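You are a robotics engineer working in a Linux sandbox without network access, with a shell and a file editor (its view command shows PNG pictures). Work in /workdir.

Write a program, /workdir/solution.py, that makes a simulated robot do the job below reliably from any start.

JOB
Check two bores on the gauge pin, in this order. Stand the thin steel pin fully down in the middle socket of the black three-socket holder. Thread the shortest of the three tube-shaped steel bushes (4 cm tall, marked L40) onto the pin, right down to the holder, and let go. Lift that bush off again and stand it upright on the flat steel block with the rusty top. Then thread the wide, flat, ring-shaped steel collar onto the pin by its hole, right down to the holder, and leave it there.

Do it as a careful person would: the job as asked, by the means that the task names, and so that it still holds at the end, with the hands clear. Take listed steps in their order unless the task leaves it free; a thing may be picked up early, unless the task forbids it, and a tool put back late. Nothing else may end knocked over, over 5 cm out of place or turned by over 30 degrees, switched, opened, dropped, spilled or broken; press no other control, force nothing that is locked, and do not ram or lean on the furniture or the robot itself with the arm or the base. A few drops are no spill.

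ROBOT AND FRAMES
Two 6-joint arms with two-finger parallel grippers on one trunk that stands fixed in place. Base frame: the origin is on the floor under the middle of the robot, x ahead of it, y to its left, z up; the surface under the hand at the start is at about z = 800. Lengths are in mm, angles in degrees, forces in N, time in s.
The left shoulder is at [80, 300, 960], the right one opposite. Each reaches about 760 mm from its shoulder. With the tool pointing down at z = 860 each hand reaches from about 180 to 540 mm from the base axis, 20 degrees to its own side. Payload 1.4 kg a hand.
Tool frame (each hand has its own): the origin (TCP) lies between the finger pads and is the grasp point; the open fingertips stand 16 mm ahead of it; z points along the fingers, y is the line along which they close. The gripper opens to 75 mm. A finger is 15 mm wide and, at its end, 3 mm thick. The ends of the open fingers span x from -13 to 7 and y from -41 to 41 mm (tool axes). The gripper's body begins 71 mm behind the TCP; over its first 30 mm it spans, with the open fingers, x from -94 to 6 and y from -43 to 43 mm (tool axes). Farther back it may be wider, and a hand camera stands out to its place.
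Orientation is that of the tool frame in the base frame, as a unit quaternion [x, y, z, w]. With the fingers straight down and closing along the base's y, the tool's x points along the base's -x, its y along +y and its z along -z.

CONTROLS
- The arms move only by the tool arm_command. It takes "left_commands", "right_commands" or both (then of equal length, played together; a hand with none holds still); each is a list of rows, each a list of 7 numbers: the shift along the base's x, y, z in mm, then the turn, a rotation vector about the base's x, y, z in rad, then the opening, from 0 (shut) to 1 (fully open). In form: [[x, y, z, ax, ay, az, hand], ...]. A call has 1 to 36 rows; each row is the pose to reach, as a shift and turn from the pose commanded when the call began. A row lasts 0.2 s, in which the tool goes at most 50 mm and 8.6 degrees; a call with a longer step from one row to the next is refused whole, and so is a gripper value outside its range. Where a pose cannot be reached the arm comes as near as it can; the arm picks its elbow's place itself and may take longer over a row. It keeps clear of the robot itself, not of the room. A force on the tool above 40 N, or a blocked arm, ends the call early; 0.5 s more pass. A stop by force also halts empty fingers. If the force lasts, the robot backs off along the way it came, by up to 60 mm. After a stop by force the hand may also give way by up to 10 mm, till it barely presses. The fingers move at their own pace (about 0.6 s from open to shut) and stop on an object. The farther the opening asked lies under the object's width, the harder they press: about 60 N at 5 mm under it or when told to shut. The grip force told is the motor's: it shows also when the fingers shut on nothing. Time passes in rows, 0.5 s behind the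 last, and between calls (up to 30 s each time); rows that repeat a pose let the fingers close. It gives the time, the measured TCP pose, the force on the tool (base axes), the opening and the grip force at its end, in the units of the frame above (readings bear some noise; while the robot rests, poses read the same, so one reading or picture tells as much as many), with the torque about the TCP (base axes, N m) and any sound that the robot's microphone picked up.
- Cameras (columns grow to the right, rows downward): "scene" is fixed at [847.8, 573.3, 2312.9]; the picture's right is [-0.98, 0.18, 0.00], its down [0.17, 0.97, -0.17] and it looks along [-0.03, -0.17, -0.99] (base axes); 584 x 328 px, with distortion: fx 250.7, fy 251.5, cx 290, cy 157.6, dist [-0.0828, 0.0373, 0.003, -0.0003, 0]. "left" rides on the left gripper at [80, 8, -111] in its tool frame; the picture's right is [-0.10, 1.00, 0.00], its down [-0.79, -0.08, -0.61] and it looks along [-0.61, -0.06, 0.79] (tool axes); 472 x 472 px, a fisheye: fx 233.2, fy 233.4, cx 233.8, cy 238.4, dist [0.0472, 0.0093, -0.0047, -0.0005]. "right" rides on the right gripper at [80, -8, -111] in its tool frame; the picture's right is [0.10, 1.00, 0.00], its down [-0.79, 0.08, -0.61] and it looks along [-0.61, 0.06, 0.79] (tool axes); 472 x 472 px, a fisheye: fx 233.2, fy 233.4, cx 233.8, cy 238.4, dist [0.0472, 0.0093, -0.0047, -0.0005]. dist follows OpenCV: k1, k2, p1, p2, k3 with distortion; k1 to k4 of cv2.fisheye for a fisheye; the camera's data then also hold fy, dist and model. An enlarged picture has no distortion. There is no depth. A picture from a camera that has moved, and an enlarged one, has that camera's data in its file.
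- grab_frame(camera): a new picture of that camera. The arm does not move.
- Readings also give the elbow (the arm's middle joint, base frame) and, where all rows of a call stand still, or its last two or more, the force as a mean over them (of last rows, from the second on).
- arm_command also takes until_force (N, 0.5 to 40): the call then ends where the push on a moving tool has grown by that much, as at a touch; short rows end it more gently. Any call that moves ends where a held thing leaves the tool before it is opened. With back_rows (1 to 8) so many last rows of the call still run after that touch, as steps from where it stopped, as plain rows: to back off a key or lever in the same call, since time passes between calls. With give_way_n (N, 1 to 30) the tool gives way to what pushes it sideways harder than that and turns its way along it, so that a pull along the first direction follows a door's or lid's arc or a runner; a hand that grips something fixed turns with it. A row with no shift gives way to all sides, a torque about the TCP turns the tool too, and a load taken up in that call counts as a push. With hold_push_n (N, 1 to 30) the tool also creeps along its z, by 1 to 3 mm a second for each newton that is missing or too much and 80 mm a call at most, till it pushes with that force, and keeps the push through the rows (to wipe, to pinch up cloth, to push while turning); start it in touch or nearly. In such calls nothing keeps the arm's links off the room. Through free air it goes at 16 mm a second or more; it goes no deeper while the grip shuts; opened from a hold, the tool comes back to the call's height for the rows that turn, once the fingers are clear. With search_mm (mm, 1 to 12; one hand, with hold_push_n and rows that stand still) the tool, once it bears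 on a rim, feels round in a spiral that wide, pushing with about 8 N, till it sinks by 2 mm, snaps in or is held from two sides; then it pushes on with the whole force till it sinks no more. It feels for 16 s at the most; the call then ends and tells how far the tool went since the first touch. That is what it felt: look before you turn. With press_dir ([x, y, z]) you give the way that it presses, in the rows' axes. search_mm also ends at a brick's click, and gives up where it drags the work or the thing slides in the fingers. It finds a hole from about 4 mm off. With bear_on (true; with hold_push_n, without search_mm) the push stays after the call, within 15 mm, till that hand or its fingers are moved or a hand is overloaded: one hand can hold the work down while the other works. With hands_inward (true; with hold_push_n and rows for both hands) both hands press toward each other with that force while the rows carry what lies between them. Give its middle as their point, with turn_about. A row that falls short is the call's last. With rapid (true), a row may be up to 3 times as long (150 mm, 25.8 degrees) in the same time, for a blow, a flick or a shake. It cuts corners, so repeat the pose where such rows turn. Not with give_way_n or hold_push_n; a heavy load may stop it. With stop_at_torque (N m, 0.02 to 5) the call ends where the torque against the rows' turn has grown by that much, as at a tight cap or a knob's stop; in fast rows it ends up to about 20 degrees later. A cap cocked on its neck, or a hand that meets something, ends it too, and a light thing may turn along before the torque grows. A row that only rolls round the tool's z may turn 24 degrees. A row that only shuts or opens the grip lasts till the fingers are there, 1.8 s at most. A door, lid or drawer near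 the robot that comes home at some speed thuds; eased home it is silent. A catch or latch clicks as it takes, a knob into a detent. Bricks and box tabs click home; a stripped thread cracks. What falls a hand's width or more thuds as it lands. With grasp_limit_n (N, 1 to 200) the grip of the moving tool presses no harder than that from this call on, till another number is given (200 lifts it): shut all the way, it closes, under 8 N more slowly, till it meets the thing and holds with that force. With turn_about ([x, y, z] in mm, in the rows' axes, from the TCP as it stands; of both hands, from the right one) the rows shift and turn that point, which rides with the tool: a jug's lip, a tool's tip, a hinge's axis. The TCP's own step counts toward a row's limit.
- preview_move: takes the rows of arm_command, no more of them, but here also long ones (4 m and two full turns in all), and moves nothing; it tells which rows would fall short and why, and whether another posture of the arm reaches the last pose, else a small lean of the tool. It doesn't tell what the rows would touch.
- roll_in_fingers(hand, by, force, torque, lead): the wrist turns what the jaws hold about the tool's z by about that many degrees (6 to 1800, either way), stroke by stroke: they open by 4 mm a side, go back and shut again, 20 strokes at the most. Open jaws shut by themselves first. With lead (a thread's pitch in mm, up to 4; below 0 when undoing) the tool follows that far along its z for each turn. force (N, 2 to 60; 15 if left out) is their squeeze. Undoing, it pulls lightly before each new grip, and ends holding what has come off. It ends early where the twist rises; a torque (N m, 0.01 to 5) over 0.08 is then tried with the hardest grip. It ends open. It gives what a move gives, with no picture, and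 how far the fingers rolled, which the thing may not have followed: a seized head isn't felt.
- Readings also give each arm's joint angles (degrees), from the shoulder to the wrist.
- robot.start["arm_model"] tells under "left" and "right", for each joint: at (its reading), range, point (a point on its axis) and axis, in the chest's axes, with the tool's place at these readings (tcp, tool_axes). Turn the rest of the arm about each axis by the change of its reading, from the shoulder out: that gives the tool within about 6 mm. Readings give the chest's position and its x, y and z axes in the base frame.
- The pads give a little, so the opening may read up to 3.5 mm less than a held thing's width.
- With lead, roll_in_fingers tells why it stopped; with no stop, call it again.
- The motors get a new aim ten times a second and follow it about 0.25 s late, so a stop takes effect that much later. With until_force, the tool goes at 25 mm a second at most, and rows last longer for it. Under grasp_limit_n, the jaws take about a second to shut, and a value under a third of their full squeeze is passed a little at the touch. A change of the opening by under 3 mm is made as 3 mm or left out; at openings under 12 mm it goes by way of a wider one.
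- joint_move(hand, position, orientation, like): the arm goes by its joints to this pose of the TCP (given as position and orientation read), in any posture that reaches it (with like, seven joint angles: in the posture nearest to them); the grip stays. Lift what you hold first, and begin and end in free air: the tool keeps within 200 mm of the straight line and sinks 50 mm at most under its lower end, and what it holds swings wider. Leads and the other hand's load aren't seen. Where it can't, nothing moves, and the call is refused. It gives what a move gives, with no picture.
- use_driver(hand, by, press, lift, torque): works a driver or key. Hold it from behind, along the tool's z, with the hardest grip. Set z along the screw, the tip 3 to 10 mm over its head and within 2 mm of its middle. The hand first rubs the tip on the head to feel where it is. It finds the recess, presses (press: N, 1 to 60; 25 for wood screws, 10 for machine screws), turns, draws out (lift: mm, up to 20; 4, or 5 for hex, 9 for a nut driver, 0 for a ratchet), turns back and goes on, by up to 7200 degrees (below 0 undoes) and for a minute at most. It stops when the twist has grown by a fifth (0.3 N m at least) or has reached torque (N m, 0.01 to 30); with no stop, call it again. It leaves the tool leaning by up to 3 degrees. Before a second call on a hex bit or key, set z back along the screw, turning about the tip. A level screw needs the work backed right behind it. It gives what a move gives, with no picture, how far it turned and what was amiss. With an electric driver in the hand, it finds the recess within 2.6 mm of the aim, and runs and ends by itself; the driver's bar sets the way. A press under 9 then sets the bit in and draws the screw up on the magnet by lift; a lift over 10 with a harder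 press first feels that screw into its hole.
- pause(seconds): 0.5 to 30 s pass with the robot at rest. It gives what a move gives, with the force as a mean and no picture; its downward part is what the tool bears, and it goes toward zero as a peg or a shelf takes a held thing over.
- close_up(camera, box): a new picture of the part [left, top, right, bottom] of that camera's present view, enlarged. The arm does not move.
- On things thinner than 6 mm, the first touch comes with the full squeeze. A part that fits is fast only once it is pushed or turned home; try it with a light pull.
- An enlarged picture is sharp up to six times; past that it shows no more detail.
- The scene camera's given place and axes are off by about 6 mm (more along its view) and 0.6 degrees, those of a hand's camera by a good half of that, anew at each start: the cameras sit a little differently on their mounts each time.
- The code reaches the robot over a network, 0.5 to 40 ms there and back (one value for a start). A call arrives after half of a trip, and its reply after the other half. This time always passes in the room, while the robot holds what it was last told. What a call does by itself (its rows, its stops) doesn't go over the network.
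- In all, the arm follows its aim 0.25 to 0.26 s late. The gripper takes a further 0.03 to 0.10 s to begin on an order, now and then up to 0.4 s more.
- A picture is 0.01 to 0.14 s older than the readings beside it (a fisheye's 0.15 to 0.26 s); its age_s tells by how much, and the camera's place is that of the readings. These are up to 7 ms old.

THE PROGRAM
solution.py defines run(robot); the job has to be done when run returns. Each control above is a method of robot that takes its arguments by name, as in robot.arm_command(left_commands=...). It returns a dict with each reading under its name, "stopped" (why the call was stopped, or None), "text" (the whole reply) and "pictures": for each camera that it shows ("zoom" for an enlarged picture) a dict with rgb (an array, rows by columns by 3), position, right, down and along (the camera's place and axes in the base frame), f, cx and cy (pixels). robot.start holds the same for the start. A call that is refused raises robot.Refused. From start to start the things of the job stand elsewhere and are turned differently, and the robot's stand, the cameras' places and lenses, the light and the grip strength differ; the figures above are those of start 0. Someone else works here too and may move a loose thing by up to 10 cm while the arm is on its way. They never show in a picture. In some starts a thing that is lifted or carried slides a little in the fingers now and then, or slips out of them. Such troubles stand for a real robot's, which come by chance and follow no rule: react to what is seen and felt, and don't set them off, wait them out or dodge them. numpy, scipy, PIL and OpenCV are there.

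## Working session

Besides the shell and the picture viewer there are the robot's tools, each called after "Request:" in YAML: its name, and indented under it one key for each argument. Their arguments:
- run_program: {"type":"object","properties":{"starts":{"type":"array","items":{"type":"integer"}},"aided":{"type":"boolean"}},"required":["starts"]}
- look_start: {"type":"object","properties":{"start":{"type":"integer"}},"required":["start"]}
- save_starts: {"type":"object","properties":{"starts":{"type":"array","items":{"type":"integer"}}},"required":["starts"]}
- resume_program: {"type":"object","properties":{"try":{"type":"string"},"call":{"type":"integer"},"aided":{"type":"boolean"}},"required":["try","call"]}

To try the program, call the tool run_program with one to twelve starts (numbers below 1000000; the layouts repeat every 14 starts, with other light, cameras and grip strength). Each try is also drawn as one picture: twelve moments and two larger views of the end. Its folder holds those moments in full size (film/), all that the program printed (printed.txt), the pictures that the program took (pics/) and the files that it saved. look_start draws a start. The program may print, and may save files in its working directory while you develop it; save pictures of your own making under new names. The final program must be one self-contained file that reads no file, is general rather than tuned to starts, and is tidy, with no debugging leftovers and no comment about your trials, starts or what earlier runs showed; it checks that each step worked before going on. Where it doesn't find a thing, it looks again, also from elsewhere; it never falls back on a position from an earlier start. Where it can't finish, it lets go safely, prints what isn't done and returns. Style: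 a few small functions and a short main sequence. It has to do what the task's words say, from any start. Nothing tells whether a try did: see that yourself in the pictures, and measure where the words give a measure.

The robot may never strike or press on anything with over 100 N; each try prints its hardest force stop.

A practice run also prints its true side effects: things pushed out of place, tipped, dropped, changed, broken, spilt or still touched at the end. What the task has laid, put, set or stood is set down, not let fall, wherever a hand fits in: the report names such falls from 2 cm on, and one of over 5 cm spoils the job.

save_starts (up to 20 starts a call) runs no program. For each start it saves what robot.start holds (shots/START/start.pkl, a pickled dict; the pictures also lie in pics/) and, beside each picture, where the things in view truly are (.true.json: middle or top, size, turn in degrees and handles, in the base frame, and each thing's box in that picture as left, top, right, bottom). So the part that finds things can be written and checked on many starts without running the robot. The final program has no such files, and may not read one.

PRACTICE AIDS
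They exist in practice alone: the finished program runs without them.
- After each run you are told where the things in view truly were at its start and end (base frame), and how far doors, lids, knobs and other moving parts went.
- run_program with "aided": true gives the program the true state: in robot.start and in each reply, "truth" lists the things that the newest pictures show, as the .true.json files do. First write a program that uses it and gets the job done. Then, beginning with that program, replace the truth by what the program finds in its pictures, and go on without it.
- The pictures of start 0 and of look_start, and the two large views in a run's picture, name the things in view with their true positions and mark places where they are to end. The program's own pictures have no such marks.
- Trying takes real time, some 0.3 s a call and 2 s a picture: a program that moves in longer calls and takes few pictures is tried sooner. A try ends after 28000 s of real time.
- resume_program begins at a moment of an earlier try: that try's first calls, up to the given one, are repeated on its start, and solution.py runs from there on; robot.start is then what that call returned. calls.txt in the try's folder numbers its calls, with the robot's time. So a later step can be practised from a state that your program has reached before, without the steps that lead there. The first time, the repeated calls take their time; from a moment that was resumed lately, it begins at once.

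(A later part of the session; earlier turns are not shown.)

Request:
run_program:
  starts: [101,99,111,105,104,108]

```text
start 101: the program ran to its end; ended at 302 s after 249 calls; force stops 0; side effects: none; picture: runs/040_start101/film.png
truly, at the start (base frame, mm): gauge pin middle [572.0, 290.0, 830.0], turned -88.0 degrees; middle pin socket top [480.0, 133.0, 806.0], turned -90.0 degrees; steel bush middle [645.0, -31.0, 820.0], turned -84.0 degrees; front middle pallet nest top [1523.0, 865.0, 820.0], turned -90.0 degrees; flat steel block middle [559.0, 157.0, 817.0], turned 73.0 degrees; steel collar middle [488.0, -17.0, 811.0], turned -76.0 degrees; field meter on key middle [649.0, -340.0, 841.0], slid to -0.0 (shut 0.0, open 2.0); steel bush middle [665.0, -172.0, 830.0], turned -84.0 degrees; field meter middle [700.0, -302.0, 821.0], turned -90.0 degrees; steel bush middle [700.0, -92.0, 825.0], turned -92.0 degrees; wire brush middle [790.0, -187.0, 820.0], turned -88.0 degrees; demagnetiser switch middle [839.0, -344.0, 836.0], turned to -22.0 degrees (shut -22.0, open 22.0); pin holder middle [480.0, 133.0, 815.0], turned -90.0 degrees
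truly, at the end (base frame, mm): gauge pin middle [468.0, 138.0, 836.0], turned -110.0 degrees; middle pin socket top [468.0, 138.0, 806.0], turned -89.0 degrees; steel bush middle [559.0, 156.0, 855.0], turned -66.0 degrees; front middle pallet nest top [1523.0, 865.0, 820.0], turned -90.0 degrees; flat steel block middle [559.0, 157.0, 817.0], turned 73.0 degrees; steel collar middle [470.0, 137.0, 841.0], turned -62.0 degrees; pin holder middle [468.0, 138.0, 815.0], turned -89.0 degrees; field meter on key middle [649.0, -340.0, 841.0], slid to -0.0 (shut 0.0, open 2.0)
truly, parts that move: field meter on key slides from 0 (shut) to 2 (open) mm: -0 at the start, -0 to -0 on the way, -0 at the end; demagnetiser switch turns from -22 (shut) to 22 (open) degrees: -22 at the start, -22 to -22 on the way, -22 at the end; tare key slides from 0 (shut) to 2 (open) mm: -0 at the start, -0 to -0 on the way, -0 at the end
Done.
587 249

start 99: the program ran to its end; ended at 307 s after 247 calls; force stops 0; side effects: none; picture: runs/040_start99/film.png
truly, at the start (base frame, mm): gauge pin middle [526.0, 228.0, 830.0], turned 148.0 degrees; middle pin socket top [380.0, 128.0, 806.0], turned -90.0 degrees; steel bush middle [458.0, -21.0, 820.0], turned -90.0 degrees; flat steel block middle [545.0, 38.0, 817.0], turned 102.0 degrees; steel collar middle [430.0, -97.0, 811.0], turned -124.0 degrees; field meter on key middle [549.0, -345.0, 841.0], slid to -0.0 (shut 0.0, open 2.0); flanged stub middle [565.0, 298.0, 822.0], turned -90.0 degrees; pin holder middle [380.0, 128.0, 815.0], turned -90.0 degrees; field meter middle [600.0, -307.0, 821.0], turned -90.0 degrees; steel bush middle [565.0, -177.0, 830.0], turned -84.0 degrees; steel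 bush middle [600.0, -97.0, 825.0], turned -92.0 degrees; wire brush middle [690.0, -192.0, 820.0], turned -88.0 degrees; tare key middle [653.0, 116.0, 850.0], slid to -0.0 (shut 0.0, open 2.0); demagnetiser switch middle [739.0, -344.0, 836.0], turned to -22.0 degrees (shut -22.0, open 22.0); height gauge middle [540.0, -670.0, 1047.0], turned -90.0 degrees; parts scale middle [783.0, 188.0, 834.0], turned -90.0 degrees
truly, at the end (base frame, mm): gauge pin middle [371.0, 128.0, 836.0], turned 120.0 degrees; middle pin socket top [371.0, 128.0, 806.0], turned -90.0 degrees; steel bush middle [546.0, 39.0, 855.0], turned -100.0 degrees; flat steel block middle [545.0, 38.0, 817.0], turned 102.0 degrees; steel collar middle [371.0, 129.0, 841.0], turned -73.0 degrees; pin holder middle [371.0, 128.0, 815.0], turned -90.0 degrees; field meter on key middle [549.0, -345.0, 841.0], slid to -0.0 (shut 0.0, open 2.0); flanged stub middle [565.0, 298.0, 822.0], turned -90.0 degrees; field meter middle [600.0, -307.0, 821.0], turned -90.0 degrees; gauge on button middle [481.0, -688.0, 1093.0], slid to -0.0 (shut 0.0, open 4.0); height gauge middle [540.0, -670.0, 1047.0], turned -90.0 degrees; steel bush middle [565.0, -177.0, 830.0], turned -84.0 degrees; gauge lever middle [460.0, -724.0, 1157.0], turned to 0.0 degrees (shut 0.0, open 70.0)
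truly, parts that move: field meter on key slides from 0 (shut) to 2 (open) mm: -0 at the start, -0 to -0 on the way, -0 at the end; tare key slides from 0 (shut) to 2 (open) mm: -0 at the start, -0 to -0 on the way, -0 at the end; demagnetiser switch turns from -22 (shut) to 22 (open) degrees: -22 at the start, -22 to -22 on the way, -22 at the end; gauge on button slides from 0 (shut) to 4 (open) mm: -0 at the start, -0 to -0 on the way, -0 at the end; gauge lever turns from 0 (shut) to 70 (open) degrees: 0 at the start, 0 to 0 on the way, 0 at the end
Done.
605 247

start 111: the program ran to its end; ended at 304 s after 249 calls; force stops 0; side effects: none; picture: runs/040_start111/film.png
truly, at the start (base frame, mm): gauge pin middle [495.0, 127.0, 830.0], turned -130.0 degrees; middle pin socket top [430.0, 73.0, 806.0], turned -90.0 degrees; steel bush middle [497.0, -87.0, 820.0], turned -17.0 degrees; front middle pallet nest top [1473.0, 865.0, 820.0], turned -90.0 degrees; flat steel block middle [607.0, -7.0, 817.0], turned 132.0 degrees; steel collar middle [469.0, -168.0, 811.0], turned -24.0 degrees; field meter on key middle [599.0, -400.0, 841.0], slid to -0.0 (shut 0.0, open 2.0); flanged stub middle [615.0, 243.0, 822.0], turned -90.0 degrees; steel bush middle [615.0, -232.0, 830.0], turned -84.0 degrees; pin holder middle [430.0, 73.0, 815.0], turned -90.0 degrees; field meter middle [650.0, -362.0, 821.0], turned -90.0 degrees; steel bush middle [650.0, -152.0, 825.0], turned -92.0 degrees; wire brush middle [740.0, -247.0, 820.0], turned -88.0 degrees; tare key middle [703.0, 61.0, 850.0], slid to -0.0 (shut 0.0, open 2.0); demagnetiser switch middle [789.0, -344.0, 836.0], turned to -22.0 degrees (shut -22.0, open 22.0); height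 gauge middle [590.0, -670.0, 1047.0], turned -90.0 degrees
truly, at the end (base frame, mm): gauge pin middle [415.0, 74.0, 836.0], turned -138.0 degrees; middle pin socket top [415.0, 74.0, 806.0], turned -92.0 degrees; steel bush middle [609.0, -7.0, 855.0], turned -17.0 degrees; front middle pallet nest top [1473.0, 865.0, 820.0], turned -90.0 degrees; flat steel block middle [607.0, -7.0, 817.0], turned 132.0 degrees; steel collar middle [417.0, 73.0, 841.0], turned 34.0 degrees; field meter on key middle [599.0, -400.0, 841.0], slid to -0.0 (shut 0.0, open 2.0); pin holder middle [415.0, 74.0, 815.0], turned -92.0 degrees; flanged stub middle [615.0, 243.0, 822.0], turned -90.0 degrees; steel bush middle [615.0, -232.0, 830.0], turned -84.0 degrees; gauge on button middle [531.0, -688.0, 1093.0], slid to -0.0 (shut 0.0, open 4.0); field meter middle [650.0, -362.0, 821.0], turned -90.0 degrees
truly, parts that move: field meter on key slides from 0 (shut) to 2 (open) mm: -0 at the start, -0 to -0 on the way, -0 at the end; tare key slides from 0 (shut) to 2 (open) mm: -0 at the start, -0 to -0 on the way, -0 at the end; demagnetiser switch turns from -22 (shut) to 22 (open) degrees: -22 at the start, -22 to -22 on the way, -22 at the end; gauge on button slides from 0 (shut) to 4 (open) mm: -0 at the start, -0 to -0 on the way, -0 at the end
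Done.
617 249

start 105: the program ran to its end; ended at 306 s after 252 calls; force stops 0; side effects: none; picture: runs/040_start105/film.png
truly, at the start (base frame, mm): gauge pin middle [555.0, 142.0, 830.0], turned 12.0 degrees; middle pin socket top [430.0, 45.0, 806.0], turned -90.0 degrees; steel bush middle [584.0, -115.0, 820.0], turned -169.0 degrees; front middle pallet nest top [1473.0, 865.0, 820.0], turned -90.0 degrees; flat steel block middle [562.0, -17.0, 817.0], turned 91.0 degrees; steel collar middle [403.0, -188.0, 811.0], turned 89.0 degrees; steel bush middle [615.0, -260.0, 830.0], turned -84.0 degrees; field meter on key middle [599.0, -428.0, 841.0], slid to -0.0 (shut 0.0, open 2.0); flanged stub middle [615.0, 215.0, 822.0], turned -90.0 degrees; pin holder middle [430.0, 45.0, 815.0], turned -90.0 degrees; field meter middle [650.0, -390.0, 821.0], turned -90.0 degrees; steel bush middle [650.0, -180.0, 825.0], turned -92.0 degrees; wire brush middle [740.0, -275.0, 820.0], turned -88.0 degrees; demagnetiser switch middle [789.0, -344.0, 836.0], turned to -22.0 degrees (shut -22.0, open 22.0); tare key middle [703.0, 33.0, 850.0], slid to -0.0 (shut 0.0, open 2.0); grease tin middle [740.0, -80.0, 817.0], turned -90.0 degrees
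truly, at the end (base frame, mm): gauge pin middle [425.0, 48.0, 836.0], turned -3.0 degrees; middle pin socket top [425.0, 48.0, 806.0], turned -91.0 degrees; steel bush middle [561.0, -14.0, 855.0], turned 172.0 degrees; front middle pallet nest top [1473.0, 865.0, 820.0], turned -90.0 degrees; flat steel block middle [562.0, -17.0, 817.0], turned 91.0 degrees; steel collar middle [426.0, 43.0, 841.0], turned 146.0 degrees; field meter on key middle [599.0, -428.0, 841.0], slid to -0.0 (shut 0.0, open 2.0); pin holder middle [425.0, 48.0, 815.0], turned -91.0 degrees; steel bush middle [615.0, -260.0, 830.0], turned -84.0 degrees; gauge on button middle [531.0, -688.0, 1093.0], slid to -0.0 (shut 0.0, open 4.0); gauge probe middle [565.0, -670.0, 1055.0], slid to 0.0 (shut 0.0, open 105.0); field meter middle [650.0, -390.0, 821.0], turned -90.0 degrees; flanged stub middle [615.0, 215.0, 822.0], turned -90.0 degrees
truly, parts that move: field meter on key slides from 0 (shut) to 2 (open) mm: -0 at the start, -0 to -0 on the way, -0 at the end; demagnetiser switch turns from -22 (shut) to 22 (open) degrees: -22 at the start, -22 to -22 on the way, -22 at the end; tare key slides from 0 (shut) to 2 (open) mm: -0 at the start, -0 to -0 on the way, -0 at the end; gauge probe slides from 0 (shut) to 105 (open) mm: 0 at the start, 0 to 0 on the way, 0 at the end; gauge on button slides from 0 (shut) to 4 (open) mm: -0 at the start, -0 to -0 on the way, -0 at the end
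Done.
591 252

start 104: the program ran to its end; ended at 306 s after 260 calls; force stops 0; side effects: none; picture: runs/040_start104/film.png
truly, at the start (base frame, mm): gauge pin middle [555.0, 208.0, 830.0], turned -8.0 degrees; middle pin socket top [430.0, 85.0, 806.0], turned -90.0 degrees; steel bush middle [597.0, -36.0, 820.0], turned 66.0 degrees; front middle pallet nest top [1473.0, 815.0, 820.0], turned -90.0 degrees; flat steel block middle [522.0, 128.0, 817.0], turned -23.0 degrees; steel collar middle [462.0, -99.0, 811.0], turned 79.0 degrees; field meter on key middle [599.0, -388.0, 841.0], slid to -0.0 (shut 0.0, open 2.0); pin holder middle [430.0, 85.0, 815.0], turned -90.0 degrees; flanged stub middle [615.0, 255.0, 822.0], turned -90.0 degrees; steel bush middle [615.0, -220.0, 830.0], turned -84.0 degrees; field meter middle [650.0, -350.0, 821.0], turned -90.0 degrees; steel bush middle [650.0, -140.0, 825.0], turned -92.0 degrees; wire brush middle [740.0, -235.0, 820.0], turned -88.0 degrees; tare key middle [703.0, 73.0, 850.0], slid to -0.0 (shut 0.0, open 2.0); demagnetiser switch middle [789.0, -394.0, 836.0], turned to -22.0 degrees (shut -22.0, open 22.0); grease tin middle [740.0, -40.0, 817.0], turned -90.0 degrees
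truly, at the end (base frame, mm): gauge pin middle [421.0, 94.0, 836.0], turned -27.0 degrees; middle pin socket top [421.0, 94.0, 806.0], turned -91.0 degrees; steel bush middle [525.0, 126.0, 855.0], turned 76.0 degrees; front middle pallet nest top [1473.0, 815.0, 820.0], turned -90.0 degrees; flat steel block middle [522.0, 128.0, 817.0], turned -23.0 degrees; steel collar middle [422.0, 93.0, 841.0], turned 129.0 degrees; field meter on key middle [599.0, -388.0, 841.0], slid to -0.0 (shut 0.0, open 2.0); pin holder middle [421.0, 94.0, 815.0], turned -91.0 degrees; flanged stub middle [615.0, 255.0, 822.0], turned -90.0 degrees; steel bush middle [615.0, -220.0, 830.0], turned -84.0 degrees; field meter middle [650.0, -350.0, 821.0], turned -90.0 degrees; gauge zero button middle [531.0, -702.0, 1093.0], slid to -0.0 (shut 0.0, open 4.0)
truly, parts that move: field meter on key slides from 0 (shut) to 2 (open) mm: -0 at the start, -0 to -0 on the way, -0 at the end; tare key slides from 0 (shut) to 2 (open) mm: -0 at the start, -0 to -0 on the way, -0 at the end; demagnetiser switch turns from -22 (shut) to 22 (open) degrees: -22 at the start, -22 to -22 on the way, -22 at the end; gauge zero button slides from 0 (shut) to 4 (open) mm: -0 at the start, -0 to -0 on the way, -0 at the end
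Done.
576 260

start 108: the program ran to its end; ended at 305 s after 233 calls; force stops 0; side effects: none; picture: runs/040_start108/film.png
truly, at the start (base frame, mm): gauge pin middle [487.0, 126.0, 830.0], turned 157.0 degrees; middle pin socket top [379.0, 20.0, 806.0], turned -90.0 degrees; steel bush middle [439.0, -8.0, 820.0], turned -91.0 degrees; front middle pallet nest top [1473.0, 865.0, 820.0], turned -90.0 degrees; flat steel block middle [542.0, -79.0, 817.0], turned -135.0 degrees; steel collar middle [402.0, -191.0, 811.0], turned 159.0 degrees; steel bush middle [564.0, -285.0, 830.0], turned -84.0 degrees; flanged stub middle [564.0, 190.0, 822.0], turned -90.0 degrees; steel bush middle [599.0, -205.0, 825.0], turned -92.0 degrees; field meter middle [599.0, -415.0, 821.0], turned -90.0 degrees; pin holder middle [379.0, 20.0, 815.0], turned -90.0 degrees; wire brush middle [689.0, -300.0, 820.0], turned -88.0 degrees; grease tin middle [689.0, -105.0, 817.0], turned -90.0 degrees; tare key middle [652.0, 8.0, 850.0], slid to -0.0 (shut 0.0, open 2.0); demagnetiser switch middle [789.0, -344.0, 836.0], turned to -22.0 degrees (shut -22.0, open 22.0); height gauge middle [590.0, -670.0, 1047.0], turned -90.0 degrees
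truly, at the end (base frame, mm): gauge pin middle [366.0, 29.0, 836.0], turned 138.0 degrees; middle pin socket top [367.0, 29.0, 806.0], turned -89.0 degrees; steel bush middle [543.0, -79.0, 855.0], turned -135.0 degrees; front middle pallet nest top [1473.0, 865.0, 820.0], turned -90.0 degrees; flat steel block middle [542.0, -79.0, 817.0], turned -135.0 degrees; steel collar middle [366.0, 29.0, 841.0], turned -142.0 degrees; steel bush middle [564.0, -285.0, 830.0], turned -84.0 degrees; field meter middle [599.0, -415.0, 821.0], turned -90.0 degrees; pin holder middle [367.0, 29.0, 815.0], turned -89.0 degrees; flanged stub middle [564.0, 190.0, 822.0], turned -90.0 degrees; steel bush middle [599.0, -205.0, 825.0], turned -92.0 degrees
truly, parts that move: tare key slides from 0 (shut) to 2 (open) mm: -0 at the start, -0 to -0 on the way, -0 at the end; demagnetiser switch turns from -22 (shut) to 22 (open) degrees: -22 at the start, -22 to -22 on the way, -22 at the end; field meter on key slides from 0 (shut) to 2 (open) mm: -0 at the start, -0 to -0 on the way, -0 at the end
Done.
606 233
```

```bash
cd /workdir; grep -E "TROUBLE|overdrive|wider|lost" runs/040_*/notes.txt | sed -E 's/ +/ /g' | cut -c1-140 | head -30
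```

```text
runs/040_start105/notes.txt:[229 274s] wider holder 0.59 0.59 d[ 0.1 -0. 0. ] r[-0. -0.2 -0. ]
runs/040_start105/notes.txt:[237 283s] wider holder 0.53 0.53 d[-0. -0. 0.1] r[ 0. -0.1 0.1]
runs/040_start105/notes.txt:[239 286s] wider holder 0.53 0.53 d[ 0. -0. 0.] r[-0. 0. -0.]
runs/040_start108/notes.txt:[166 209s] wider block 0.59 0.59 d[-0. -0. 0.] r[ 0. 0. -0.]
runs/040_start108/notes.txt:[168 212s] wider block 0.58 0.58 d[0. 0. 0.] r[-0. -0. -0.]
runs/040_start108/notes.txt:[170 214s] wider block 0.57 0.57 d[0. 0. 0.] r[ 0. -0. -0.]
runs/040_start108/notes.txt:[172 217s] wider block 0.57 0.57 d[ 0. -0. -0.] r[-0. -0. 0.]
runs/040_start108/notes.txt:[214 277s] wider holder 0.59 0.59 d[-0. 0. -0.] r[-0. -0. 0.]
runs/040_start108/notes.txt:[216 280s] wider holder 0.54 0.54 d[ 0. -0. -0.] r[-0. -0. -0.]
runs/040_start108/notes.txt:[218 284s] wider holder 0.54 0.54 d[ 0. 0. -0.] r[-0. -0. -0.]
runs/040_start111/notes.txt:[232 279s] wider holder 0.60 0.60 d[-0. -0. -0.] r[-0. 0. 0.]
runs/040_start111/notes.txt:[234 282s] wider holder 0.59 0.59 d[-0. -0. -0.] r[-0. 0. 0.]
runs/040_start111/notes.txt:[236 284s] wider holder 0.59 0.59 d[-0. -0. 0.] r[0. 0. 0.]
runs/040_start99/notes.txt:[75 83s] overdrive 0.25 [ -0.84 0.83 -28.68] [ 0.7 1.43 -0.03]
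```

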